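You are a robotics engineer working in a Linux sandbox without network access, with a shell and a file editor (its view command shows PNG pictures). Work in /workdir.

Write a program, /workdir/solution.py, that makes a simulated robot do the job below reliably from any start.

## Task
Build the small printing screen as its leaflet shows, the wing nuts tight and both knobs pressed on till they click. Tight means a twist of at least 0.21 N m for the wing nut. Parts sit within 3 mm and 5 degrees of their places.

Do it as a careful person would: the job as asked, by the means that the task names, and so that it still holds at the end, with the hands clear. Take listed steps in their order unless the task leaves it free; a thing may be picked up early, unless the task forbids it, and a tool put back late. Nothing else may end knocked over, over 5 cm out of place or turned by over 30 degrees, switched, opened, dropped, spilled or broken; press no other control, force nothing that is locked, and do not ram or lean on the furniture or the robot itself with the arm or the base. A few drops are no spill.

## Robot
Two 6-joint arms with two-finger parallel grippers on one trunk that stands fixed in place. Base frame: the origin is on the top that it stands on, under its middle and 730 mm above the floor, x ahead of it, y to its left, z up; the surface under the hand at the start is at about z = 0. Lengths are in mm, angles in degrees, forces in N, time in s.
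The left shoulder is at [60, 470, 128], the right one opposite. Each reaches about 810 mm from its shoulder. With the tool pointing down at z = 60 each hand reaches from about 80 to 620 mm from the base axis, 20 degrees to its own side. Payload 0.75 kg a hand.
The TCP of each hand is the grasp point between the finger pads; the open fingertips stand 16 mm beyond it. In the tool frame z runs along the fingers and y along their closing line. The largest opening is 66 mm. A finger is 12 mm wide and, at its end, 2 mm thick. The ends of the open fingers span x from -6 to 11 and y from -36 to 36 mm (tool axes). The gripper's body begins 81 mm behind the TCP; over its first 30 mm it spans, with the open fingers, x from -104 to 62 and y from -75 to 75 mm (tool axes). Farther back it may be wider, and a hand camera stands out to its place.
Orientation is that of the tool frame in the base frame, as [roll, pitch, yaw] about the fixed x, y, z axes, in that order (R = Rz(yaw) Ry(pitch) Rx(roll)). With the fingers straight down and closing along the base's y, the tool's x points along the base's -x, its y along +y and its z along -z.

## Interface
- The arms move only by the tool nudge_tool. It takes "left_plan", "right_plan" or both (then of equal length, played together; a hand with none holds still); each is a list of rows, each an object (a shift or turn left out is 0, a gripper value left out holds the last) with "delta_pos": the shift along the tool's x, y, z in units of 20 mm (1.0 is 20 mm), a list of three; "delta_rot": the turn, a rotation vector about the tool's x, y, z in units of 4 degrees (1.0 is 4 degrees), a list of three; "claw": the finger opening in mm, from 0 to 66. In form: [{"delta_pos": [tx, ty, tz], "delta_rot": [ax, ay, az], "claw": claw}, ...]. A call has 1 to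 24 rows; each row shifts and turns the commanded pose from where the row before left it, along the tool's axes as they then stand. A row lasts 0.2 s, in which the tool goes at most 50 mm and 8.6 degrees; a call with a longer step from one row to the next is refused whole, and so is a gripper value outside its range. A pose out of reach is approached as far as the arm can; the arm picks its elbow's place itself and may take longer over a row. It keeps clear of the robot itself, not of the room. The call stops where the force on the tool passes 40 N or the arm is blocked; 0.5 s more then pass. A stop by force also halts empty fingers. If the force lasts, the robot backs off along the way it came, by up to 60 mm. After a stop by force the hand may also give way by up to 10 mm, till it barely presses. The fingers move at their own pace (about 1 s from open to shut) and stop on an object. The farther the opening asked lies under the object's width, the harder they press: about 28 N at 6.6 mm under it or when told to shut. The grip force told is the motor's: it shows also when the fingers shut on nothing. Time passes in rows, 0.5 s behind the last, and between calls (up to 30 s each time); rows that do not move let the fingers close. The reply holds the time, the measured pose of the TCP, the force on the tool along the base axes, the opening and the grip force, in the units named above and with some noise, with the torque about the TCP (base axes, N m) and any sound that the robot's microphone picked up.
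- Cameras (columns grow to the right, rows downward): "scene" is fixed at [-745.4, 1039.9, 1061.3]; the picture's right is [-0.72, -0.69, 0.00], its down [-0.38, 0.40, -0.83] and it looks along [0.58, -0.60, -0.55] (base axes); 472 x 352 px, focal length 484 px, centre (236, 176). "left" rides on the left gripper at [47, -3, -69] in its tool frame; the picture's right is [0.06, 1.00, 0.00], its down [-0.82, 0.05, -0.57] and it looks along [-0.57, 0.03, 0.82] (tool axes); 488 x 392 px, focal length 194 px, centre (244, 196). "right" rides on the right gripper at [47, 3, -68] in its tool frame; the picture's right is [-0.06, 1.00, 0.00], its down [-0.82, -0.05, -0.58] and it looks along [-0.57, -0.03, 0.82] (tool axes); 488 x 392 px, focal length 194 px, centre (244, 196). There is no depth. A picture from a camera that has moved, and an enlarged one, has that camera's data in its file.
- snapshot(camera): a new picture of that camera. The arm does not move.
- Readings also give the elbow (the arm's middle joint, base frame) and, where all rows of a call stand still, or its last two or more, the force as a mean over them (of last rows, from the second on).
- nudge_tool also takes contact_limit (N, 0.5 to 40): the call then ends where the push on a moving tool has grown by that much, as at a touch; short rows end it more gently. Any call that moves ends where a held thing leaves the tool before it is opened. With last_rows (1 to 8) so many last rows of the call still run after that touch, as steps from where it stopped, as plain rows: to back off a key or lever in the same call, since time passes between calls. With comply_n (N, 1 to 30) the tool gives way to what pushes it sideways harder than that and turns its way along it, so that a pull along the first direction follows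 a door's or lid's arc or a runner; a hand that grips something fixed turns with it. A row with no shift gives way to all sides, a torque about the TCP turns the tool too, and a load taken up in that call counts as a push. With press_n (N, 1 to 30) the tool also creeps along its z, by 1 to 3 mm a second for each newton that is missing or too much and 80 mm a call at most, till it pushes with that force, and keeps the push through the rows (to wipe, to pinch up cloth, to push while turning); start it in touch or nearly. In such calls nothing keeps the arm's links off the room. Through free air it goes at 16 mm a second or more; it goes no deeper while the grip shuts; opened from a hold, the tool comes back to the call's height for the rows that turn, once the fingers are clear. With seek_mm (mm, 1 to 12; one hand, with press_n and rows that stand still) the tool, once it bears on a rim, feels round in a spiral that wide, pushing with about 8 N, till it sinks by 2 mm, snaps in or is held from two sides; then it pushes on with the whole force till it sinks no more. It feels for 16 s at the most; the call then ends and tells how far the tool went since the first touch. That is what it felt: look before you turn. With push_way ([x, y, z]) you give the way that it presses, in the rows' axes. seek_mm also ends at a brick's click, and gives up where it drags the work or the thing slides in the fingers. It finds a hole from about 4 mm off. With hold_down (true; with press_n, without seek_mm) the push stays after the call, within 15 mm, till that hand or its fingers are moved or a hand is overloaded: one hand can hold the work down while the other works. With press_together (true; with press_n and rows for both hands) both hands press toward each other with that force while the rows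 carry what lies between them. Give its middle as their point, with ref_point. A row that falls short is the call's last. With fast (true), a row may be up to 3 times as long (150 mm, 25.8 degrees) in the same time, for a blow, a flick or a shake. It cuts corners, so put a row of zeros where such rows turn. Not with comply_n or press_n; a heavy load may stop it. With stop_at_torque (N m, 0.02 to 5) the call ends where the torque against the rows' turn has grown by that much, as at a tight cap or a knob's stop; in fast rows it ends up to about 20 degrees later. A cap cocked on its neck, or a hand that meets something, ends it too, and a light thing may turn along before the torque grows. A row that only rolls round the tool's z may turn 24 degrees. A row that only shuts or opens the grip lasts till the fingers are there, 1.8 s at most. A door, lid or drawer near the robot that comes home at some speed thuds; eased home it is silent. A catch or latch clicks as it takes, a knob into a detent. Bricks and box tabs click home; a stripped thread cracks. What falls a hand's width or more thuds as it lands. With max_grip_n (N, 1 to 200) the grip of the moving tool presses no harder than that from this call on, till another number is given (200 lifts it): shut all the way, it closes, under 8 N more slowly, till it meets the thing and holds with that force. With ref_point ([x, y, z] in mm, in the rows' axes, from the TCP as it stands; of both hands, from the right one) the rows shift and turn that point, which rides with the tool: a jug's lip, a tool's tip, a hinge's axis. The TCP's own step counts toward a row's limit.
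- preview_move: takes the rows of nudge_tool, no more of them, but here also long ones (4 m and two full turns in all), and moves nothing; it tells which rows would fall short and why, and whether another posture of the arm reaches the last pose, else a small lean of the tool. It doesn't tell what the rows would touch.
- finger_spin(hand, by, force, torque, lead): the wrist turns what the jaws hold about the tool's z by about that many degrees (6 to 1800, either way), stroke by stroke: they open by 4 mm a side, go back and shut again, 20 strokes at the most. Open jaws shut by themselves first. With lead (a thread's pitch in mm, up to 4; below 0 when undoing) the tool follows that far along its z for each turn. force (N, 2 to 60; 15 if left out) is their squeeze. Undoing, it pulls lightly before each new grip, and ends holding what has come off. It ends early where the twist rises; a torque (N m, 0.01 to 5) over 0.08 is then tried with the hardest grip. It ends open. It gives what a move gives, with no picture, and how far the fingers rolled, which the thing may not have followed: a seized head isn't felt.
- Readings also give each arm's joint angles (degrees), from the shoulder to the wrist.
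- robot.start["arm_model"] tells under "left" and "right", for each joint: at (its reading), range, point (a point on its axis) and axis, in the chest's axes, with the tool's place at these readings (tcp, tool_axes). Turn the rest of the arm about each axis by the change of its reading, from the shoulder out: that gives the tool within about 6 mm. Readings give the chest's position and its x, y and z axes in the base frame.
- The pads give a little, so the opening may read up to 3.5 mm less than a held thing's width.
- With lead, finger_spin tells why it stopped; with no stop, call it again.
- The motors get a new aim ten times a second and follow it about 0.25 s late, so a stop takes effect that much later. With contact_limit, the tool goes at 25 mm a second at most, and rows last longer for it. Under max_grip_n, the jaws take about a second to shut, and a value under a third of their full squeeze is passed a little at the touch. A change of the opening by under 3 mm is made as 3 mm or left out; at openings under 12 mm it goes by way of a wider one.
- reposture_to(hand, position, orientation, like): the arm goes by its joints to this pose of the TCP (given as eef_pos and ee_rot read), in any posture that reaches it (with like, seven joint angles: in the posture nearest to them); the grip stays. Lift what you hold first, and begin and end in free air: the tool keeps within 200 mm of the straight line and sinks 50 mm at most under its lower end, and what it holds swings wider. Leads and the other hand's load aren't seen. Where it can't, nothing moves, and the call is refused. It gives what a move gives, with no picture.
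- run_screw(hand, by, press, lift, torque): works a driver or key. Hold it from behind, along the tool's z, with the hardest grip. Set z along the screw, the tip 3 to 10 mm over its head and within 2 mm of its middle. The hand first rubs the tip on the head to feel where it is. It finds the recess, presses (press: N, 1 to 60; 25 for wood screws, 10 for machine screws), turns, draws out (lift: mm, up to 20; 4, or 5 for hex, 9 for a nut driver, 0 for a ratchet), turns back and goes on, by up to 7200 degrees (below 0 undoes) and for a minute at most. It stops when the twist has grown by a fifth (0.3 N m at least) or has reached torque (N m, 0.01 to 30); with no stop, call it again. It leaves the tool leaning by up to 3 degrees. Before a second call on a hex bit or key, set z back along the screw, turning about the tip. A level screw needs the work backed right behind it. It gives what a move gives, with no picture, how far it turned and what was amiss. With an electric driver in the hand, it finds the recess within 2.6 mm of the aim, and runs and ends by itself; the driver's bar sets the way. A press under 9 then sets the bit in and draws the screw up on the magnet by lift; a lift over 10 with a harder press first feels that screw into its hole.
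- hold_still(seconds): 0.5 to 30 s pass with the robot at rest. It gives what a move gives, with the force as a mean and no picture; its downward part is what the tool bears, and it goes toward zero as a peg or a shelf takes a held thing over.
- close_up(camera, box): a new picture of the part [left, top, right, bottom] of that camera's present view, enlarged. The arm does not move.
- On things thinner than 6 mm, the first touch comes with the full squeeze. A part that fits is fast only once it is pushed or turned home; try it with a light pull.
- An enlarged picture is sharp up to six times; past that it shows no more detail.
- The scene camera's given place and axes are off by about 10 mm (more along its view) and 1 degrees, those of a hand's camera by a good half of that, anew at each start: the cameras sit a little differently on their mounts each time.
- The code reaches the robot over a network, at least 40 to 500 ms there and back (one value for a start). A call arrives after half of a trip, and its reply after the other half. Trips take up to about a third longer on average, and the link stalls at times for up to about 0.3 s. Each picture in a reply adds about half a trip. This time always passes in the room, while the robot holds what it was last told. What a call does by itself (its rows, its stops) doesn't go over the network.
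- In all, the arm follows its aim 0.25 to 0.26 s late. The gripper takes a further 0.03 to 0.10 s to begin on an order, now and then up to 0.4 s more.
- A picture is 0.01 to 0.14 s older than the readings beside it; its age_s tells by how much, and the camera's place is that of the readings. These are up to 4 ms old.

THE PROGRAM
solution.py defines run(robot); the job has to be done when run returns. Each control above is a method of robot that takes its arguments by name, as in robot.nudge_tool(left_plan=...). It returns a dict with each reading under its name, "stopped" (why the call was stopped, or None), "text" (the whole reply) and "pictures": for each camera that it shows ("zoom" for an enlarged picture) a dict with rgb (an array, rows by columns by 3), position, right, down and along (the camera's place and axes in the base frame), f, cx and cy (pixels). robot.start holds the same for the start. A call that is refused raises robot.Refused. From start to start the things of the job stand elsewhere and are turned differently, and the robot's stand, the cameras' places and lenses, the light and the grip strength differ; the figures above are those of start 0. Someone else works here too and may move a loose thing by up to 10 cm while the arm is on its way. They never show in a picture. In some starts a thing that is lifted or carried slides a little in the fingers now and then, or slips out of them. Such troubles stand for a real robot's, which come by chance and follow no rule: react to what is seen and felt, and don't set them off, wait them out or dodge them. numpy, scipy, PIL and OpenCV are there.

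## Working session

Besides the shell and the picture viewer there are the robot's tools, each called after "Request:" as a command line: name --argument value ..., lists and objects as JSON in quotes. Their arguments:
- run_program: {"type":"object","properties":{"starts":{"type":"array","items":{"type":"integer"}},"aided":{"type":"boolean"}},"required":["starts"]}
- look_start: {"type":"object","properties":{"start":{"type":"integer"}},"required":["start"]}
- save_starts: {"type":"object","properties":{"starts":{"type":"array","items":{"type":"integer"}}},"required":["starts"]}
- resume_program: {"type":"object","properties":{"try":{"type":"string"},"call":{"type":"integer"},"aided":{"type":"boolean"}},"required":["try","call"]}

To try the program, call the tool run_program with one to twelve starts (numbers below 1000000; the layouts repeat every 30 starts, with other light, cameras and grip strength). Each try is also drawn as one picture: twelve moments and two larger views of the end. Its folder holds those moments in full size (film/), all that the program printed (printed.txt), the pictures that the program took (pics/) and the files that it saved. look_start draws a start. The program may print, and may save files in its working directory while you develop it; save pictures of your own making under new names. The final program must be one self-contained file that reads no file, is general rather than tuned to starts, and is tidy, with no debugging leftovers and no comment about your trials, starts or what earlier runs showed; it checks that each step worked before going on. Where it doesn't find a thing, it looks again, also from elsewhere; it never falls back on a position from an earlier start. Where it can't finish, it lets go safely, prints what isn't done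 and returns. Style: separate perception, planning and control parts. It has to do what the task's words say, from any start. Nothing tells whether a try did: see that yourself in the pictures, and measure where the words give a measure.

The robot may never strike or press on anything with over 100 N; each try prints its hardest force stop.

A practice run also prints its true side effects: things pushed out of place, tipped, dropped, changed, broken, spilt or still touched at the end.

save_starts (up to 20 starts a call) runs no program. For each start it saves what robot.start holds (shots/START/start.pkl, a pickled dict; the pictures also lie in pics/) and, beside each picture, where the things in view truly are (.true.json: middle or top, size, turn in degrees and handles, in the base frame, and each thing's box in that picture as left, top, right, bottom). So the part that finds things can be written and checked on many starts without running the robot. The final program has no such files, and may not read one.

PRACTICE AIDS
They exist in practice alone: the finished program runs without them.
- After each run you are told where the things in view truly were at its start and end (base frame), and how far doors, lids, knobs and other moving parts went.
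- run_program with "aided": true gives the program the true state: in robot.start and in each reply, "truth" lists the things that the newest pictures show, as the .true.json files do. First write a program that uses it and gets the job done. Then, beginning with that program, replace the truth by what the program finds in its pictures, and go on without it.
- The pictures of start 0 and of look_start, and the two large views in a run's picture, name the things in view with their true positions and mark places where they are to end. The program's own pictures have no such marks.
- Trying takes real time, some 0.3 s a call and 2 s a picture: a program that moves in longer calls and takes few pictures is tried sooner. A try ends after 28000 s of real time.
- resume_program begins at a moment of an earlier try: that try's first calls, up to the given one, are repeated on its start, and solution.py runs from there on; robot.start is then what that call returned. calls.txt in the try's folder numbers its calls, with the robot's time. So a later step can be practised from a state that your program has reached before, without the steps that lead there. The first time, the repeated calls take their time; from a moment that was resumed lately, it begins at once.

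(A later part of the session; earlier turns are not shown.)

```bash
cd /workdir && python3 - <<'EOF'
s=open('src/b_models.py').read()
s=s.replace('''class Model:
''','''def moved(piece, T):
    """A copy of a solid or a line at another pose."""
    other, R = copy.copy(piece), T[:3, :3]
    other.edges = [(apply(T, a), apply(T, b), R @ n1, R @ n2, *rest) for a, b, n1, n2, *rest in piece.edges]
    if piece.planes is not None:
        other.planes = piece.planes @ inverse(T)
    return other


class Model:
''')
s=s.replace('''    def hides(self, eye, X, margin):
        hidden = np.zeros(len(X), bool)
        for _, solid''','''    def lowest(self, T):
        return float((apply(T, self.a)[:, 2] - self.rounding).min())

    def hides(self, eye, X, margin):
        hidden = np.zeros(len(X), bool)
        for _, solid''')
a=s.index('def stud_model'); b=s.index('FINGERTIP, PAD_MIDDLE')
s=s[:a]+'''NUT_WING = [(5.1, 1.3), (10.8, 3), (16.5, 11.3), (16.3, 15), (15.4, 17.1), (13.7, 18), (10.5, 17.9), (9.3, 17.2), (5, 7.5)]
WING_TIPS = np.array([(16.5, 0, 13), (-16.5, 0, 13)])


def stud(x=0.0, y=0.0, base=0.0):
    """A stud, with heights counted from `base` above the table."""
    return turned([(3, PANEL_TOP - base), (3, STUD_TOP - 1.7 - base), (2, STUD_TOP - base)], x, y, 24, crease=0.3)


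def peg(foot):
    return turned([(4, foot), (4, foot + PEG_HEIGHT - 1), (3, foot + PEG_HEIGHT)], sides=24, crease=0.3)


def panel_model():
    leaves = [Line(flat(np.array(leaf) * (mirror, 1), PRINT_TOP)) for leaf in LEAVES for mirror in (1, -1)]
    outlines = [Line(flat(rectangle(130, 100), PANEL_TOP), weight=0.4), Line(flat(rectangle(102, 72), PANEL_TOP - 0.1))]
    return Model(outlines + leaves + [stud(x, y) for x, y in STUDS])


def bar_model(half, low, *extras):
    """A bar whose lapped ends keep the ten millimetres above `low`."""
    pieces = [box(half - 28.9, 14, 0, BAR_HEIGHT, 0.5, crease=0.4), *extras]
    for way in (1, -1):
        pieces += [box(14.45, 14, low, low + 10, 0.5, way * (half - 14.45), crease=0.4),
                   Line(circle(3.8, low + 10, way * (half - 14)), weight=3),
                   Line(circle(3.8, low, way * (half - 14)), (0, 0, -1), 3)]
    return Model(pieces)


def washer_model():
    return Model([turned([(11, 0), (11, WASHER_HEIGHT)], sides=48, crease=0.6), Line(circle(3.35, WASHER_HEIGHT))])


def nut_model():
    wings = [Solid([(mirror * x, y, z) for x, z in NUT_WING for y in (-1.3, 1.3)], crease=0.2) for mirror in (1, -1)]
    return Model([turned([(7, 0), (7, 8)], crease=0.5), Line(circle(3.1, 0), (0, 0, -1), 0.5),
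                  Line(circle(3.1, 8), weight=0.5)] + wings)


def knob_model():
    return Model([turned([(8.9, 0), (8.9, 17.2)], crease=0), turned([(10.7, 19.5), (10.7, 26.7)], rounding=3.3, crease=0)])


PANEL = panel_model()
'''+s[b:]
s=s.replace("(10.5, 47.0)]]\n\n\nNUT_WING","(10.5, 47.0)]]\nNUT_WING")
open('src/b_models.py','w').write(s)
s=open('src/e_detect.py').read()
s=s.replace("PANEL = panel_model()\n","")
open('src/e_detect.py','w').write(s)
EOF
cat > src/b_parts.py <<'EOF'
# ======================================================================================
# The kinds of parts, their places on the panel, and what is known about the table
# ======================================================================================


class Kind:
    """A kind of part.

    Its seats are poses on the panel. The pins that it goes on are given in a seat's frame, and `drop`
    is the height over the seat at which it meets their tips. Besides upright it can rest in the given
    stances, and it rights itself when it is let go with a tilt of up to `topple`.
    """

    def __init__(self, name, model, size, seats, pins, drop, stances=(), topple=0):
        self.name, self.model, self.seats = name, model, seats
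        self.pins, self.drop, self.topple = Model(pins), drop, topple
        self.size = np.array(size, float)
        self.middle = np.array([0, 0, size[2] / 2])
        self.corners = np.array(list(itertools.product((-0.5, 0.5), (-0.5, 0.5), (0, 1)))) * self.size
        self.stances = [self.resting(R) for R in (np.eye(3), *stances)]

    def resting(self, R):
        """The pose with this orientation that has its middle over the origin and touches the height 0."""
        return pose(R, (*-(R @ self.middle)[:2], -self.model.lowest(pose(R))))


FRAME_TOP = PANEL_TOP + BAR_HEIGHT
WASHER_TOP = FRAME_TOP + WASHER_HEIGHT
LONG_BAR = Kind("long bar", bar_model(130, 0), (260, 28, 20), [shift(0, y, PANEL_TOP) for y in (86, -86)],
                [stud(x, 0, PANEL_TOP) for x in (116, -116)], STUD_TOP - PANEL_TOP,
                [rot_x(90), rot_x(-90), rot_x(180)], 45)
SHORT_BAR = Kind("short bar", bar_model(100, 10, peg(BAR_HEIGHT)), (200, 28, 32),
                 [flat_pose(x, 0, 90, PANEL_TOP) for x in (116, -116)],
                 [stud(x, 0, PANEL_TOP) for x in (86, -86)], STUD_TOP - PANEL_TOP - 10, [rot_x(90), rot_x(-90)], 45)
WASHER = Kind("washer", washer_model(), (22, 22, WASHER_HEIGHT), [shift(x, y, FRAME_TOP) for x, y in STUDS],
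              [stud(base=FRAME_TOP)], STUD_TOP - FRAME_TOP, topple=45)
NUT = Kind("wing nut", nut_model(), (33, 14, 18), [shift(x, y, WASHER_TOP) for x, y in STUDS],
           [stud(base=WASHER_TOP)], STUD_TOP - WASHER_TOP, [rot_x(90), rot_x(180)], 27)
KNOB = Kind("knob", knob_model(), (28, 28, 30), [shift(x, 0, FRAME_TOP) for x in (116, -116)],
            [peg(0)], PEG_HEIGHT, [rot_x(90), rot_x(180)], 15)
BARS, SMALL_PARTS = (LONG_BAR, SHORT_BAR), (WASHER, NUT, KNOB)
LEAFLET_ORDER = BARS + SMALL_PARTS
RAIL_TOP = 17.0


class Part:
    """One part: loose, or on a seat of the panel, and there perhaps made fast."""

    def __init__(self, kind, T, seen=True):
        self.kind, self.pose, self.seen_closely = kind, T, seen
        self.seat, self.fast = None, False

    @property
    def middle(self):
        return apply(self.pose, self.kind.middle)

    @property
    def upright(self):
        return tilt_of(self.pose) < 20

    def blocks(self):
        """Upright boxes round the part: each the pose of its foot, half length, half width and top."""
        T, corners = self.pose, self.kind.corners
        foot = flat_pose(*self.middle[:2], yaw_of(T) if abs(T[2, 0]) < 0.9 else 0)
        boxes = []
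        if self.kind is SHORT_BAR:
            corners = np.minimum(corners, (np.inf, np.inf, BAR_HEIGHT))
            tip = apply(T, (0, 0, BAR_HEIGHT + PEG_HEIGHT - 4))
            boxes.append((shift(*tip[:2]), 5, 5, tip[2] + 4))
        corners = apply(inverse(foot) @ T, corners)
        if not self.seen_closely:
            return [(foot, 17, 17, corners[:, 2].max())]
        low, high = corners.min(0), corners.max(0)
        return [(foot @ shift(*(low + high)[:2] / 2), *(high - low)[:2] / 2, high[2])] + boxes

    def outline(self):
        """Points on the table round the part's edge."""
        foot, half_x, half_y, _ = self.blocks()[0]
        along = np.linspace(-half_x, half_x, int(half_x / 8) + 2)
        return apply(foot, [(x, y, 0) for x in along for y in (-half_y, half_y)])


def gap_to_blocks(X, blocks):
    """How far the points stay beside or above the boxes."""
    if not blocks:
        return np.inf
    feet, half_x, half_y, top = (np.array(column) for column in zip(*blocks))
    Y = (X[None, :, :2] - feet[:, None, :2, 3]) @ feet[:, :2, :2]
    beside = np.abs(Y) - np.c_[half_x, half_y][:, None]
    beside = np.linalg.norm(np.maximum(beside, 0), axis=2) + np.minimum(beside.max(2), 0)
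    return float(np.maximum(beside, X[:, 2] - top[:, None]).min())


def panel_block(T):
    return T, 130, 100, PANEL_TOP


class Scene:
    """The panel, the parts, the washers' rest, and maps of the other things on the table."""

    def __init__(self):
        self.panel, self.rest, self.clutter, self.elbow_room = None, None, None, None
        self.parts = []

    def move_panel(self, T):
        for part in self.mounted():
            part.pose = T @ inverse(self.panel) @ part.pose
        self.panel = T

    def seat_pose(self, kind, seat):
        return self.panel @ kind.seats[seat]

    def loose(self, kind=None):
        return [part for part in self.parts if part.seat is None and kind in (None, part.kind)]

    def mounted(self, kind=None):
        return [part for part in self.parts if part.seat is not None and kind in (None, part.kind)]

    def open_seats(self, kind):
        taken = [part.seat for part in self.mounted(kind)]
        return [seat for seat in range(len(kind.seats)) if seat not in taken]

    def unfinished_seats(self, kind):
        finished = [part.seat for part in self.mounted(kind) if part.fast]
        return [seat for seat in range(len(kind.seats)) if seat not in finished]

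    def blocks(self, without=()):
        blocks = [(self.panel @ shift(x, y), 3, 3, STUD_TOP) for x, y in STUDS]
        return blocks + [block for part in self.parts if part not in without for block in part.blocks()]

    def blockers(self, without=()):
        return [(part.kind.model, part.pose, 0.5) for part in self.parts if part not in without and part.seen_closely]

    def assembly(self):
        """The model of the panel with its bars and washers, and those parts."""
        parts = [part for part in self.mounted() if part.kind in (*BARS, WASHER)]
        pieces = [moved(piece, part.kind.seats[part.seat]) for part in parts for piece in part.kind.model.pieces]
        return Model(PANEL.pieces + pieces), parts

    def floor_under(self, p, without=()):
        """The height of whatever lies under a point."""
        floors = [panel_block(self.panel)]
        floors += [part.blocks()[0] for part in self.parts if part.kind in BARS and part not in without]
        if self.rest is not None:
            floors.append((self.rest, 75, 55, RAIL_TOP))
        point = np.array([[p[0], p[1], -1e3]])
        return max([0.0] + [floor[3] for floor in floors if gap_to_blocks(point, [floor]) <= 0])
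EOF
cat > src/g_grips.py <<'EOF'
# ======================================================================================
# Planning: how to take a part
# ======================================================================================

CARRY_HEIGHT = 62.0
LEANS = (0, 12, -12, 22, -22, 32, -32, 40)
PAD_OUTLINE = np.array([(-15.6, 0, -24.7), (-1.2, 0, 15.3), (8.6, 0, 15.6), (16.2, 0, -24.4)])
HAND_SKIN = np.array([(x, y, z) for x in np.linspace(-104, 62, 8) for y in np.linspace(-75, 75, 7) for z in (-81, -112)]
                     + [(x, y, z) for x, z in ((65, -70), (88, -78)) for y in (-22, 0, 22)], float)


@functools.lru_cache(maxsize=64)
def finger_skin(opening):
    """Points on the fingers' inner and outer edges, the tips' first."""
    points = []
    for back in (0, 6, 12, 18, 26, 36, 50):
        for x in (-1.2 - 0.36 * back, PAD_MIDDLE, 8.6 + 0.19 * back):
            points += [(x, way * (opening / 2 + y), FINGERTIP - back) for way in (1, -1) for y in (0, 1.6 + 0.47 * back)]
    return np.array(points)


def fingertips(opening):
    return finger_skin(opening)[:12]


def pinch(point, yaw, lean, low):
    """The tool's pose with its lowest corner at height `low` and the point midway across the pads."""
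    outline = apply(tool_pose((0, 0, 0), 0, lean), PAD_OUTLINE)
    k = outline[:, 2].argmin()
    height = outline[k, 2] + max(point[2] - low, 2.0)
    across = [np.interp(height, edge[:, 2], edge[:, 0]) for edge in (outline[k:], outline[k::-1])]
    return tool_pose((point[0], point[1], low) - rot_z(yaw) @ (np.mean(across), 0, outline[k, 2]), yaw, lean)


def turned_about(point, R):
    return pose(R, point - R @ point)


class Grip:
    """A way to take a part: the part's pose in the tool's frame, its width there, and the opening before.

    A grip that is `only_to_shift` is not good enough for mounting; with `touch` the tips go down to the floor.
    """

    def __init__(self, held, width, cost, only_to_shift=False, touch=False):
        self.held, self.width, self.opening, self.cost = held, width, width + 12, cost
        self.only_to_shift, self.touch = only_to_shift, touch

    def tool_for(self, T):
        return T @ inverse(self.held)


def bar_grips(T, floor):
    width, grips = 28 if abs(T[2, 2]) > 0.7 else 20, []
    for flip, offset in itertools.product((0, 180), (0, 20, -20, 40, -40, 60, -60)):
        point = apply(T, (offset, 0, 10))
        low = max(point[2] - 6.5, floor + 3.5)
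        for lean in LEANS:
            tool = pinch(point, yaw_of(T) + flip, lean, low)
            grips.append(Grip(inverse(tool) @ T, width, 0.4 * abs(lean) + 0.008 * offset ** 2, abs(offset) > 40))
        for bank in (-24, -14, 14, 24):
            tool = turned_about(point, rot_of(bank * T[:3, 0])) @ pinch(point, yaw_of(T) + flip, 0, low)
            tool = shift(z=low - 2 - apply(tool, fingertips(width + 15))[:, 2].min()) @ tool
            grips.append(Grip(inverse(tool) @ T, width + 3, 40 + abs(bank) + 0.008 * offset ** 2, True))
    return grips


def nut_grips(T, floor):
    """By the tips of its wings; upright, also with the nut on the wrist's axis, so that it can be turned."""
    tips, upright, grips = apply(T, WING_TIPS), tilt_of(T) < 20, []
    point = np.r_[tips.mean(0)[:2], tips[:, 2].min()]
    low = max(point[2] - (9.5 if upright else 6), floor - 0.5)
    for flip, lean in itertools.product((90, -90), LEANS):
        spins = upright and lean == 0
        tool = pinch(point, yaw_of(T) + flip, lean, low) @ shift(x=2.5 * spins)
        grips.append(Grip(inverse(tool) @ T, 33, 0.3 * abs(lean), not spins, low < floor))
    return grips


def round_grips(T, point, low, width, yaws, touch=False):
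    return [Grip(inverse(pinch(point, yaw, lean, low)) @ T, width, 0.4 * abs(lean), touch=touch)
            for yaw, lean in itertools.product(yaws, LEANS)]


def grips_of(part, floor, rest=None):
    """All the ways to take a part as it rests now; a washer on a rail is taken across the rail."""
    kind, T, all_round = part.kind, part.pose, range(0, 360, 30)
    if kind in BARS:
        return bar_grips(T, floor)
    if kind is NUT:
        return nut_grips(T, floor)
    if kind is KNOB:
        head = apply(T, (0, 0, 23))
        yaws = all_round if abs(T[2, 2]) > 0.8 else heading(T[:3, 2]) + np.array([0, 180])
        return round_grips(T, head, max(head[2] - 9, floor + 2), 28, yaws)
    if floor == RAIL_TOP and T[2, 3] > RAIL_TOP - 4:
        return round_grips(T, part.middle, T[2, 3] - 2.5, 22, yaw_of(rest) + np.array([0, 180]))
    return round_grips(T, part.middle, T[2, 3] - 0.5, 22, all_round, True)


def strain(room, side, tool, rise=CARRY_HEIGHT):
    """How awkward it is to come down to a pose from `rise` above it; infinite where that can't be done."""
    q = solve_joints(side, tool)
    if not (within_limits(q, 4) and room.clearance(side, q) > 4 and room.reachable(side, shift(z=rise) @ tool, 4)):
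        return np.inf
    return 0.2 * max(60 - q[2], 0) + 0.03 * abs(q[5]) + 0.03 * abs(q[3]) + 0.3 * max(30 - q[4], 0)


def crowding(scene, tool, opening, blocks):
    """A cost for fingers or hand that come near other things; infinite where they would touch."""
    hand = apply(tool, HAND_SKIN)
    gap = min(gap_to_blocks(apply(tool, finger_skin(opening)), blocks), gap_to_blocks(hand[hand[:, 2] < 70], blocks) - 3)
    over_clutter = scene.clutter[cells_of(hand[hand[:, 2] < 165])].any()
    return np.inf if gap < 1 else 2.0 * max(7 - gap, 0) + 25 * over_clutter


def viewing_pose(room, side, p, height):
    """The cost and the tool's pose for the easiest look down on a point with the hand's camera."""
    options = []
    for turn, lean in itertools.product((0, 45, -45, 90, -90, 135, -135, 180), (0, 15, -15, 30, 42)):
        tool = tool_pose(p, bearing(side, p) + turn, lean)
        tool = tool @ shift(-12, 0, (height - p[2]) / tool[2, 2])
        options.append((strain(room, side, tool, 15) + 0.3 * abs(lean) + 0.02 * abs(turn), tool))
    return min(options, key=lambda option: option[0])
EOF
cat > src/g_plan.py <<'EOF'
# ======================================================================================
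# Planning: which arm brings which part where
# ======================================================================================

SPOTS = np.array(list(itertools.product(range(170, 540, 20), range(-470, 480, 20))), float)
STATIONS = list(itertools.product(range(290, 380, 10), range(-80, 81, 20), range(0, 360, 10)))
UP = np.array([0.0, 0.0, 1.0])


def other(side):
    return "left" if side == "right" else "right"


def turns_of(kind):
    """The turns about the upright axis that leave a part as good as it was."""
    return [pose(rot_z(yaw)) for yaw in range(0, 360, 180 if kind in BARS else 30)]


def with_up(up):
    """An orientation in which this direction of a part points upward."""
    axis = np.cross(up, UP)
    return rot_of(np.degrees(np.arccos(np.clip(up[2], -1, 1))) * (unit(axis) if norm(axis) > 1e-6 else np.eye(3)[0]))


def settled_poses(part, turn_over):
    """(cost, pose when let go, pose at rest) for setting a part down as it lay, or a quarter turn nearer upright."""
    kind, now = part.kind, part.pose[2, :3]
    if part.upright or not turn_over:
        T = kind.resting(with_up(UP if part.upright else now))
        return [(0.0, T, T)]
    poses = []
    for target in [UP] if now[2] > -0.7 else [np.array([0.0, way, 0.0]) for way in (1, -1)]:
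        toward = unit(np.cross(target, now))
        for tilt in np.linspace(0, kind.topple if target is UP else 35, 4):
            poses.append((0.7 * tilt, kind.resting(with_up(rot_of(tilt * toward) @ target)), kind.resting(with_up(target))))
    return poses


class Transfer:
    """One arm takes a part with a grip and lets it go at a goal: a seat, or a spot where it comes to rest."""

    def __init__(self, side, part, grip, cost, goal, seat=None, at_rest=None):
        self.side, self.part, self.grip, self.cost = side, part, grip, cost
        self.goal, self.seat, self.at_rest = goal, seat, at_rest


def cheapest(options):
    return min((option for option in options if option), key=lambda option: option.cost, default=None)


class Planner:
    def __init__(self, scene, room):
        self.scene, self.room = scene, room
        self.failed_poses, self.spin_cache = [], {}

    def effort(self, side, tool, opening, blocks):
        """The cost of bringing the open fingers to a pose."""
        cost = strain(self.room, side, tool)
        return cost if cost == np.inf else cost + crowding(self.scene, tool, opening, blocks)

    def usable_grips(self, side, part, ignoring=None):
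        """The grips that this arm can take, with their costs, the cheapest first."""
        scene, usable = self.scene, []
        blocks = scene.blocks([part, ignoring])
        floor = min(scene.floor_under(part.middle, [part, ignoring]), part.kind.model.lowest(part.pose) + 4)
        blocks = [block for block in blocks if block[3] > floor + 1]
        for grip in grips_of(part, floor, scene.rest):
            tool = grip.tool_for(part.pose)
            failures = sum(norm(pose_error(tool, failed)) < 9 for failed in self.failed_poses)
            usable.append((grip.cost + 15 * failures + self.effort(side, tool, grip.opening, blocks), grip))
        return sorted((pair for pair in usable if pair[0] < np.inf), key=lambda pair: pair[0])

    def can_spin(self, side, p):
        """Whether this arm can turn its upright hand all round over a point."""
        key = (side, round(p[0] / 4), round(p[1] / 4))
        if key not in self.spin_cache:
            self.spin_cache[key] = all(
                self.room.reachable(side, tool_pose((4 * key[1], 4 * key[2], z), bearing(side, p) + turn), 4)
                for z in (43, 90) for turn in (0, -75, 75, -150, 150))
        return self.spin_cache[key]

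    def seat_effort(self, side, kind, grip, goal, blocks):
        tool = grip.tool_for(goal)
        if grip.only_to_shift or kind is NUT and not self.can_spin(side, goal[:3, 3]):
            return np.inf
        q = solve_joints(side, tool)
        room_to_turn = 0.2 * abs(q[5] + 125) if kind is NUT and q is not None else 0
        return self.effort(side, shift(z=4) @ tool, grip.opening, blocks) + room_to_turn

    def to_seat(self, side, part, grips):
        """The cheapest way for this arm to bring a part straight to an open seat, or None."""
        scene, kind, best = self.scene, part.kind, None
        blocks = [block for block in scene.blocks([part]) if block[3] > kind.seats[0][2, 3] + 1]
        for (grip_cost, grip), seat, turn in itertools.product(grips, scene.open_seats(kind), turns_of(kind)):
            if best and grip_cost >= best.cost:
                break
            goal = scene.seat_pose(kind, seat) @ turn
            cost = grip_cost + self.seat_effort(side, kind, grip, goal, blocks)
            if cost < (best.cost if best else np.inf):
                best = Transfer(side, part, grip, cost, goal, seat)
        return best

    def mounting_grips(self, side, kind, panel, seats):
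        """The grips of an upright part with which this arm can reach one of these seats, the cheapest first."""
        grips, known = [], {}
        for grip in grips_of(Part(kind, np.eye(4)), 0.0):
            key = round(tilt_of(grip.held)), grip.cost, np.sign(grip.held[2, 0] * 0 + grip.held[0, 2])
            if kind in BARS or key not in known:
                known[key] = min((self.seat_effort(side, kind, grip, panel @ kind.seats[seat] @ turn, [])
                                  for seat in seats for turn in turns_of(kind)), default=np.inf)
            grips.append((grip.cost + known[key], grip))
        return sorted((pair for pair in grips if pair[0] < np.inf), key=lambda pair: pair[0])

    def free_places(self, part, spots, reserved):
        """For each spot with room for the part: its place on the floor there, and the yaws that fit."""
        scene = self.scene
        taken = np.zeros(GRID.shape[:2], bool) if reserved is None else reserved.copy()
        for foot, half_x, half_y, _ in scene.blocks([part]):
            taken |= cells_under(foot, half_x, half_y)
        space = np.minimum(scene.elbow_room, distances(taken))
        on_panel = cells_under(*panel_block(scene.panel)[:3])
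        inside, outside = distances(~on_panel), distances(on_panel)
        half = part.kind.size[0] / 2 - 12 if part.kind in BARS else 0.0
        for spot in spots:
            floor = PANEL_TOP * on_panel[cells_of(spot)]
            yaws = []
            for yaw in range(0, 360, 15 if part.kind in BARS else 30):
                axis = spot + np.linspace(-half, half, 13)[:, None] * rot_z(yaw)[:2, 0]
                level = inside[cells_of(axis[4:9])].min() > 20 if floor else outside[cells_of(axis)].min() > 24
                if level and space[cells_of(axis)].min() > (24 if part.kind in BARS else 36):
                    yaws.append(yaw)
            if yaws:
                yield spot, floor, yaws

    def to_spot(self, side, part, grips, spots, turn_over=False, onward=None, reserved=None, enough=6):
        """The cheapest way to set a part down at one of the first few spots that will do, or None.

        `onward` tells the cost of going on from a pose at rest.
        """
        blocks, poses = self.scene.blocks([part]), settled_poses(part, turn_over)
        grips, best = distinct(grips, part), None
        for spot, floor, yaws in itertools.islice(self.free_places(part, spots, reserved), 80 if grips else 0):
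            before = best
            for yaw, (pose_cost, let_go, at_rest) in itertools.product(yaws, poses):
                place = flat_pose(*spot, yaw, floor)
                for grip_cost, grip in grips:
                    limit = (best.cost if best else np.inf) - pose_cost - grip_cost
                    if limit <= 0:
                        break
                    cost = self.effort(side, grip.tool_for(place @ let_go), grip.opening, blocks)
                    if cost < limit:
                        cost += onward(place @ at_rest) if onward else 0
                        if cost < limit:
                            best = Transfer(side, part, grip, pose_cost + grip_cost + cost, place @ let_go, None, place @ at_rest)
                        break
            enough -= bool(before or best)
            if enough <= 0:
                break
        return best

    def handy_spots(self, side, part, near=0.15):
        """Spots well within this arm's reach, the easiest and nearest first."""
        sweet = from_shoulder(side, 32, 370, 0)[:2, 3]
        cost = np.linalg.norm(SPOTS - sweet, axis=1) + near * np.linalg.norm(SPOTS - part.middle[:2], axis=1)
        return SPOTS[np.argsort(cost)]

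    def shared_spots(self, giver):
        """Spots that both arms may reach, the easiest first; the one who takes over needs the straighter hand."""
        radii = [np.linalg.norm(SPOTS - SHOULDER[side][:2], axis=1) for side in (giver, other(giver))]
        cost = np.maximum(radii[0] - 20, radii[1]) + 2 * np.maximum(250 - SPOTS[:, 0], 0)
        return SPOTS[np.argsort(cost)][np.sort(cost) < 680]

    def onward_to_seat(self, side, part):
        """A function that tells what it costs this arm to mount a part like this one from a pose."""
        scene, kind = self.scene, part.kind
        grips, blocks = self.mounting_grips(side, kind, scene.panel, scene.open_seats(kind)), scene.blocks([part])

        def onward(T):
            costs = (cost + self.effort(side, grip.tool_for(T), grip.opening, blocks) for cost, grip in grips)
            return min(itertools.islice((cost for cost in costs if cost < np.inf), 4), default=np.inf)
        return onward if grips else None

    def turning_over(self, side, part, grips):
        """The way to stand a part up, else to lay it where it can be stood up."""
        def onward(T):
            laid = Part(part.kind, T)
            self.scene.parts.remove(part)
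            way = self.to_spot(side, laid, self.usable_grips(side, laid), [laid.middle[:2]], True)
            self.scene.parts.append(part)
            return 60 + way.cost if way else np.inf
        spots = self.handy_spots(side, part)
        return (self.to_spot(side, part, grips, spots, True)
                or self.to_spot(side, part, grips, spots, False, onward, enough=1))

    def next_transfer(self, kind):
        """The next move that brings a loose part of this kind nearer to an open seat, or None."""
        options = [(side, part, self.usable_grips(side, part))
                   for part in self.scene.loose(kind) if part.seen_closely for side in SHOULDER]
        options = sorted((option for option in options if option[2]), key=lambda option: option[2][0][0])
        upright = [option for option in options if option[1].upright]
        best = cheapest(self.to_seat(*option) for option in upright)
        for same_arm, (side, part, grips) in itertools.product((True, False), upright):
            onward = None if best else self.onward_to_seat(side if same_arm else other(side), part)
            if onward:
                spots = self.handy_spots(side, part) if same_arm else self.shared_spots(side)
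                best = self.to_spot(side, part, grips, spots, False, onward)
        for side, part, grips in options:
            if not best and not part.upright:
                best = self.turning_over(side, part, grips)
        for side, part, grips in upright:
            if not best and (grips[0][0] > 25 or grips[0][1].only_to_shift):
                best = self.to_spot(side, part, grips, self.handy_spots(side, part))
        return best

    def clearing(self, part, reserved):
        """The way to put a part down outside the reserved cells, or None."""
        ways = []
        for side in SHOULDER:
            grips, spots = self.usable_grips(side, part), self.handy_spots(side, part)
            ways.append(self.to_spot(side, part, grips, spots, True, reserved=reserved)
                        or self.to_spot(side, part, grips, spots, reserved=reserved))
        return cheapest(ways)

    def in_the_way(self, kind, seat):
        """The loose parts that lie on a seat."""
        blocks = Part(kind, self.scene.seat_pose(kind, seat)).blocks()[:1]
        return [part for part in self.scene.loose() if gap_to_blocks(part.outline(), blocks) < -1]

    def steadying_pose(self, side, panel, stud_place, blocks=()):
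        """Where this arm's shut fingers can press on the frame, well clear of a hand that turns on that stud."""
        points = [(x, y) for x in (-75, -25, 25, 75) for y in (86, -86)] + [(x, y) for x in (116, -116) for y in (43, -43)]
        options = []
        for p, turn, lean in itertools.product(apply(panel, flat(points, FRAME_TOP)), (0, 35, -35), (12, 28)):
            tool = pinch(p, bearing(side, p) + turn, lean, FRAME_TOP)
            body = apply(tool, np.vstack([Room.HAND, (0, 0, -HAND)]))
            apart = np.linalg.norm(body[:, :2] - stud_place[:2], axis=1).min()
            own_side = (body[-1, 1] - stud_place[1]) * np.sign(SHOULDER[side][1])
            if apart > 155 and own_side > 130 and norm(p[:2] - stud_place[:2]) > 150:
                cost = self.effort(side, shift(z=8) @ tool, 0, blocks) + 0.2 * max(230 - apart, 0) + 0.2 * lean
                options.append((cost, tool))
        cost, tool = min(options, key=lambda option: option[0], default=(np.inf, None))
        return tool if cost < np.inf else None

    def turning_arm(self, panel, seat, spare=0.0):
        """The arm that can turn a nut on this seat while the other one holds the frame, or None."""
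        p = (panel @ NUT.seats[seat])[:3, 3]
        for side in sorted(SHOULDER, key=lambda side: radius_of(side, p)):
            if all(self.can_spin(side, p[:2] + spare * step) for step in rectangle(0.7, 0.7)):
                if spare or self.steadying_pose(other(side), panel, p) is not None:
                    return side
        return None

    def workable(self, panel, kinds):
        """Whether all that is left to do for these kinds can be done with the panel at this pose."""
        scene = self.scene
        if NUT in kinds and not all(self.turning_arm(panel, seat) for seat in scene.unfinished_seats(NUT)):
            return False
        return all(any(self.mounting_grips(side, kind, panel, [seat]) for side in SHOULDER)
                   for kind in kinds if kind is not NUT for seat in scene.unfinished_seats(kind))

    def panel_shift(self):
        """The way to pull the panel by a bar to a workable place: the pull, the parts in the way, the cells swept."""
        scene, options = self.scene, []
        outlines = [(part, part.outline()) for part in scene.loose()]
        edge = flat([(x, y) for x in np.linspace(-130, 130, 9) for y in np.linspace(-100, 100, 7)], 0)
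        for x, y, yaw in STATIONS:
            goal = flat_pose(x, y, yaw)
            turn = abs(wrap(yaw - yaw_of(scene.panel)))
            if turn <= 90 and all(self.turning_arm(goal, seat, 14) for seat in scene.unfinished_seats(NUT)):
                way = [blend(scene.panel, goal, t) for t in np.linspace(0.1, 1, 10)]
                if min(scene.elbow_room[cells_of(apply(T, edge))].min() for T in way[2:]) > 6:
                    blocks = [panel_block(T) for T in way]
                    hit = [part for part, outline in outlines if gap_to_blocks(outline, blocks) < 5]
                    cost = 60 * len(hit) + 0.2 * norm(goal[:2, 3] - scene.panel[:2, 3]) + 0.3 * turn + 0.2 * abs(y)
                    options.append((cost, way, hit))
        handles = [(cost, side, bar, grip) for side in SHOULDER for bar in scene.mounted() if bar.kind in BARS
                   for cost, grip in self.usable_grips(side, bar) if not grip.only_to_shift]
        handles.sort(key=lambda handle: handle[0])
        for _, way, hit in sorted(options, key=lambda option: option[0])[:40]:
            moves = [T @ inverse(scene.panel) for T in way]
            pulls = (Transfer(side, bar, grip, cost, way[-1]) for cost, side, bar, grip in handles
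                     if all(strain(self.room, side, move @ grip.tool_for(bar.pose)) < np.inf for move in moves[::-3]))
            pull = next(pulls, None)
            if pull and self.workable(way[-1], LEAFLET_ORDER):
                swept = np.any([cells_under(T, 130, 100) for T in [scene.panel] + way], axis=0)
                return pull, hit, swept
        return None


def distinct(grips, part):
    """The best few grips; of those that differ only by the turn about a round part, the cheapest."""
    if part.kind in (WASHER, KNOB) and part.upright:
        grips = list({round(grip.held[0, 2], 1): (cost, grip) for cost, grip in grips[::-1]}.values())
    return sorted(grips, key=lambda pair: pair[0])[:24]
EOF
sed -i 's/^import itertools/import functools\nimport itertools/' src/a_geometry.py
python3 - <<'EOF'
s=open('/workdir/src/g_plan.py').read()
s=s.replace("key = round(tilt_of(grip.held)), grip.cost, np.sign(grip.held[2, 0] * 0 + grip.held[0, 2])","key = round(grip.held[0, 2], 2)")
s=s.replace("if kind in BARS or key not in known:","if kind not in (WASHER, KNOB) or key not in known:")
open('/workdir/src/g_plan.py','w').write(s)
s=open('/workdir/src/b_parts.py').read()
s=s.replace("    if not blocks:\n","    if not len(blocks) or not len(X):\n")
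open('/workdir/src/b_parts.py','w').write(s)
s=open('/workdir/src/e_stock.py').read()
s=s.replace("part.block()","part.blocks()[0]").replace("    scene.elbow_room =","    scene.clutter = fixed & (GRID[..., 1] > 300)\n    scene.elbow_room =")
open('/workdir/src/e_stock.py','w').write(s)
EOF
```

```text
(no output)
```

```bash
cd /workdir; ls -la src dev; wc -l src/*.py; cat dev/build.py dev/wrap.py
```

```text
dev:
total 800
drwxr-xr-x 2 agent agent   4096 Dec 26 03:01 .
drwxr-xr-x 8 agent agent   4096 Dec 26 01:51 ..
-rw-r--r-- 1 agent agent    765 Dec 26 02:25 build.py
-rw-r--r-- 1 agent agent   3229 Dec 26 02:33 bundle.py
-rw-r--r-- 1 agent agent   1749 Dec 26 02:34 bundle2.py
-rw-r--r-- 1 agent agent    847 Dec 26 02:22 det1.py
-rw-r--r-- 1 agent agent    891 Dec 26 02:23 det2.py
-rw-r--r-- 1 agent agent   2246 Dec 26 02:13 dims.py
-rw-r--r-- 1 agent agent    801 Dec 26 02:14 dims2.py
-rw-r--r-- 1 agent agent   1726 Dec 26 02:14 dims3.py
-rw-r--r-- 1 agent agent   1953 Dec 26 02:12 dv.py
-rw-r--r-- 1 agent agent   1615 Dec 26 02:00 fing.pkl
-rw-r--r-- 1 agent agent   1776 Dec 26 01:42 fitall.py
-rw-r--r-- 1 agent agent   2610 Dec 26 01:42 fitarm.py
-rw-r--r-- 1 agent agent   2021 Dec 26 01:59 fitfing.py
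-rw-r--r-- 1 agent agent 426977 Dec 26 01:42 fits.pkl
-rw-r--r-- 1 agent agent    711 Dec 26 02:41 ks.py
-rw-r--r-- 1 agent agent   1542 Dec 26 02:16 layouts.py
-rw-r--r-- 1 agent agent    568 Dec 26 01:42 leaf.pkl
-rw-r--r-- 1 agent agent   4945 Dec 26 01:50 lib0.py
-rw-r--r-- 1 agent agent    750 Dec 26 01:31 mont.py
-rw-r--r-- 1 agent agent   1821 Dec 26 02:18 mos.py
-rw-r--r-- 1 agent agent   2757 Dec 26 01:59 mounts.pkl
-rw-r--r-- 1 agent agent   1421 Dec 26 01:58 mounts.py
-rw-r--r-- 1 agent agent   1316 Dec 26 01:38 plot.py
-rw-r--r-- 1 agent agent 132452 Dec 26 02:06 probe.pkl
-rw-r--r-- 1 agent agent    741 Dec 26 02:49 q.py
-rw-r--r-- 1 agent agent    932 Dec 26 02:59 q2.py
-rw-r--r-- 1 agent agent  77799 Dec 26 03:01 sol.py
-rw-r--r-- 1 agent agent   1156 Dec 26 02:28 t_bar.py
-rw-r--r-- 1 agent agent    636 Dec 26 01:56 t_fing.py
-rw-r--r-- 1 agent agent   1034 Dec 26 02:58 t_knob.py
-rw-r--r-- 1 agent agent   1301 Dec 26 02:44 t_nut1.py
-rw-r--r-- 1 agent agent   1811 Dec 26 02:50 t_nut2.py
-rw-r--r-- 1 agent agent   1293 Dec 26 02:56 t_nut3.py
-rw-r--r-- 1 agent agent   1075 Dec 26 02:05 t_probe.py
-rw-r--r-- 1 agent agent   3386 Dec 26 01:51 t_servo.py
-rw-r--r-- 1 agent agent    222 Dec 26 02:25 t_start.py
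-rw-r--r-- 1 agent agent   2328 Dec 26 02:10 t_survey.py
-rw-r--r-- 1 agent agent    693 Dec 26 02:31 t_views.py
-rw-r--r-- 1 agent agent   1114 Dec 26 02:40 t_wash.py
-rw-r--r-- 1 agent agent   2975 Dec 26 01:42 vis0.py
-rw-r--r-- 1 agent agent   1561 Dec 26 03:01 world.py
-rw-r--r-- 1 agent agent   4373 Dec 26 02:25 wrap.py

src:
total 128
drwxr-xr-x 2 agent agent  4096 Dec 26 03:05 .
drwxr-xr-x 8 agent agent  4096 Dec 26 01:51 ..
-rw-r--r-- 1 agent agent  5302 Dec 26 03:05 a_geometry.py
-rw-r--r-- 1 agent agent  8572 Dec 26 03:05 b_models.py
-rw-r--r-- 1 agent agent  6903 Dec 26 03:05 b_parts.py
-rw-r--r-- 1 agent agent  7311 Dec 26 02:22 c_edges.py
-rw-r--r-- 1 agent agent  5555 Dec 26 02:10 d_calibration.py
-rw-r--r-- 1 agent agent  2235 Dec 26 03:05 e_detect.py
-rw-r--r-- 1 agent agent  6644 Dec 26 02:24 e_map.py
-rw-r--r-- 1 agent agent  4090 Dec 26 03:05 e_stock.py
-rw-r--r-- 1 agent agent  5142 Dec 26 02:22 f_paths.py
-rw-r--r-- 1 agent agent  5993 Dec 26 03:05 g_grips.py
-rw-r--r-- 1 agent agent 16694 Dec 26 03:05 g_plan.py
-rw-r--r-- 1 agent agent 11053 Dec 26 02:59 h_arm.py
-rw-r--r-- 1 agent agent  7809 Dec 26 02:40 i_skills.py
-rw-r--r-- 1 agent agent  3307 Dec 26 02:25 j_job.py
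  170 src/a_geometry.py
  193 src/b_models.py
  147 src/b_parts.py
  143 src/c_edges.py
  118 src/d_calibration.py
   48 src/e_detect.py
  130 src/e_map.py
   80 src/e_stock.py
  107 src/f_paths.py
  124 src/g_grips.py
  294 src/g_plan.py
  216 src/h_arm.py
  157 src/i_skills.py
   74 src/j_job.py
 2001 total
import sys,glob,base64,os,re
parts=sorted(glob.glob('/workdir/src/*.py'))
extra=[a for a in sys.argv[1:] if a.endswith('.py')]
txt='\n\n'.join(open(p).read().rstrip('\n')+'\n' for p in parts)
open('/workdir/dev/sol.py','w').write(txt+'\n\ndef note(*a): pass\ndef keep(*a): pass\ndef checkpoint(*a): pass\n')
for a in sys.argv[1:]:
    if a.endswith('.bin'):
        n=int(os.path.basename(a).split('_')[1]); print('resume',a.split('/')[-2],'call',n)
        txt+=f"\nCALL0={n}\nSTATE={base64.b64encode(open(a,'rb').read())!r}\n"
for e in extra: txt+='\n\n'+open(e).read()
if 'final' in sys.argv:
    txt=''.join(l for l in txt.splitlines(True) if not re.match(r'\s*(note|keep|checkpoint)\(',l))
if 'lib' not in sys.argv: open('/workdir/solution.py','w').write(txt)
import pickle as _pk, traceback as _tb, io as _io, base64 as _b64, zlib as _zl
class _Proxy:
    def __init__(s,r): s._r=r; s.start=r.start; s.Refused=r.Refused; s.log=[]; s.f=open('replies.txt','w'); s.n=globals().get('CALL0',0); s.truth={}
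    def __getattr__(s,name):
        fn=getattr(s._r,name)
        def call(**kw):
            try: r=fn(**kw)
            except s._r.Refused as e:
                s.n+=1; s.f.write(f"{s.n} {name} REFUSED {e}\n"); raise
            s.n+=1; s.log.append((name,kw,{k:v for k,v in r.items() if k!='pictures'})); s.clock=r.get('clock')
            if name not in('snapshot','close_up','preview_move'):
                keep=[l for l in r['text'].split('\n') if not any(l.startswith(p) for p in ('left_','right_','chest','clock'))]
                side='left' if 'left_plan' in kw or kw.get('hand')=='left' else 'right'
                s.f.write(f"{s.n} {name[:5]} {side[0]} t={r.get('clock')} n={len(kw.get(side+'_plan',[]))} { {k:v for k,v in kw.items() if 'plan' not in k and k not in ('like','hand')} or ''} p={r.get(side+'_eef_pos')} F={r.get(side+'_contact_force')} M={r.get(side+'_moment')} gap={r.get(side+'_finger_gap')} {r.get(side+'_finger_force')} {[l[:300] for l in keep if 'allow a turn' not in l and not l.startswith('truth')] or ''}\n"); s.f.flush()
            return r
        return call
class _P(_pk.Pickler):
    def persistent_id(s,o):
        if isinstance(o,_Proxy): return 'robot'
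        if isinstance(o,Kind): return 'kind:'+o.name
        if isinstance(o,type) and globals().get(o.__name__) is o and o.__module__==Kind.__module__: return 'class:'+o.__name__
class _U(_pk.Unpickler):
    def persistent_load(s,k):
        if k=='robot': return globals().get('PROXY')
        if k.startswith('kind:'): return [x for x in LEAFLET_ORDER if x.name==k[5:]][0]
        return globals()[k[6:]]
def _plain(o):
    if isinstance(o,_Proxy): return ('@robot',)
    if isinstance(o,Kind): return ('@kind',o.name)
    if id(o) in _memo: return ('@ref',id(o))
    if type(o).__name__ in globals() and hasattr(o,'__dict__') and not isinstance(o,np.ndarray):
        _memo.add(id(o)); return ('@obj',type(o).__name__,id(o),{k:_plain(v) for k,v in o.__dict__.items()})
    if isinstance(o,dict): return {k:_plain(v) for k,v in o.items() if k not in('truth','text','arm_model')}
    if isinstance(o,list): return [_plain(v) for v in o]
    if isinstance(o,np.ndarray) and o.size>50000 and o.dtype==np.float32: return np.round(o).astype(np.int16)
    return o
def _build(o):
    if isinstance(o,tuple) and o and isinstance(o[0],str):
        if o[0]=='@robot': return globals().get('PROXY')
        if o[0]=='@kind': return [x for x in LEAFLET_ORDER if x.name==o[1]][0]
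        if o[0]=='@ref': return _objs[o[1]]
        if o[0]=='@obj':
            x=object.__new__(globals()[o[1]]); _objs[o[2]]=x; x.__dict__.update({k:_build(v) for k,v in o[3].items()}); return x
    if isinstance(o,dict): return {k:_build(v) for k,v in o.items()}
    if isinstance(o,list): return [_build(v) for v in o]
    return o
_objs={}
def checkpoint(job,name=''):
    globals()['_memo']=set()
    open(f'ck_{PROXY.n:04d}_{name}.bin','wb').write(_zl.compress(_pk.dumps(_plain(job))))
def restored(data=None):
    return _build(_pk.loads(_zl.decompress(data or _b64.b64decode(STATE))))
def note(*a):
    np.set_printoptions(precision=1,suppress=True,linewidth=200)
    PROXY.f.write('# '+' '.join(str(round(float(x),2)) if isinstance(x,(float,np.floating)) else str(x) for x in a)+'\n'); PROXY.f.flush()
def keep(name,picture,*items):
    img=(255*(picture.rgb[...,::-1]/255.)**.8).astype(np.uint8)
    for j,(m,T) in enumerate(items):
        X,al,w=edge_samples(picture,m,T,(),150)
        for p in picture.project(apply(T,X)): cv2.circle(img,tuple(int(round((v-.5)*16)) for v in p),12,[(0,0,255),(255,0,255),(0,255,255),(255,80,0)][j%4],-1,cv2.LINE_AA,4)
    cv2.putText(img,f'{PROXY.n} {name}',(3,14),0,.5,(0,255,255)); cv2.imwrite(f'k_{PROXY.n:04d}_{name}.jpg',img)
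    _pk.dump((picture.camera,picture.tool if hasattr(picture,'tool') else None,[T for m,T in items]),open(f'k_{PROXY.n:04d}_{name}.pkl','wb'))
_run=globals().get('run')
def run(robot):
    P=_Proxy(robot); globals()['PROXY']=P
    try: _run(P)
    except Exception: print(_tb.format_exc()[-700:]); P.f.write(_tb.format_exc())
    finally: _pk.dump(P.log,open('calls.pkl','wb'))
```

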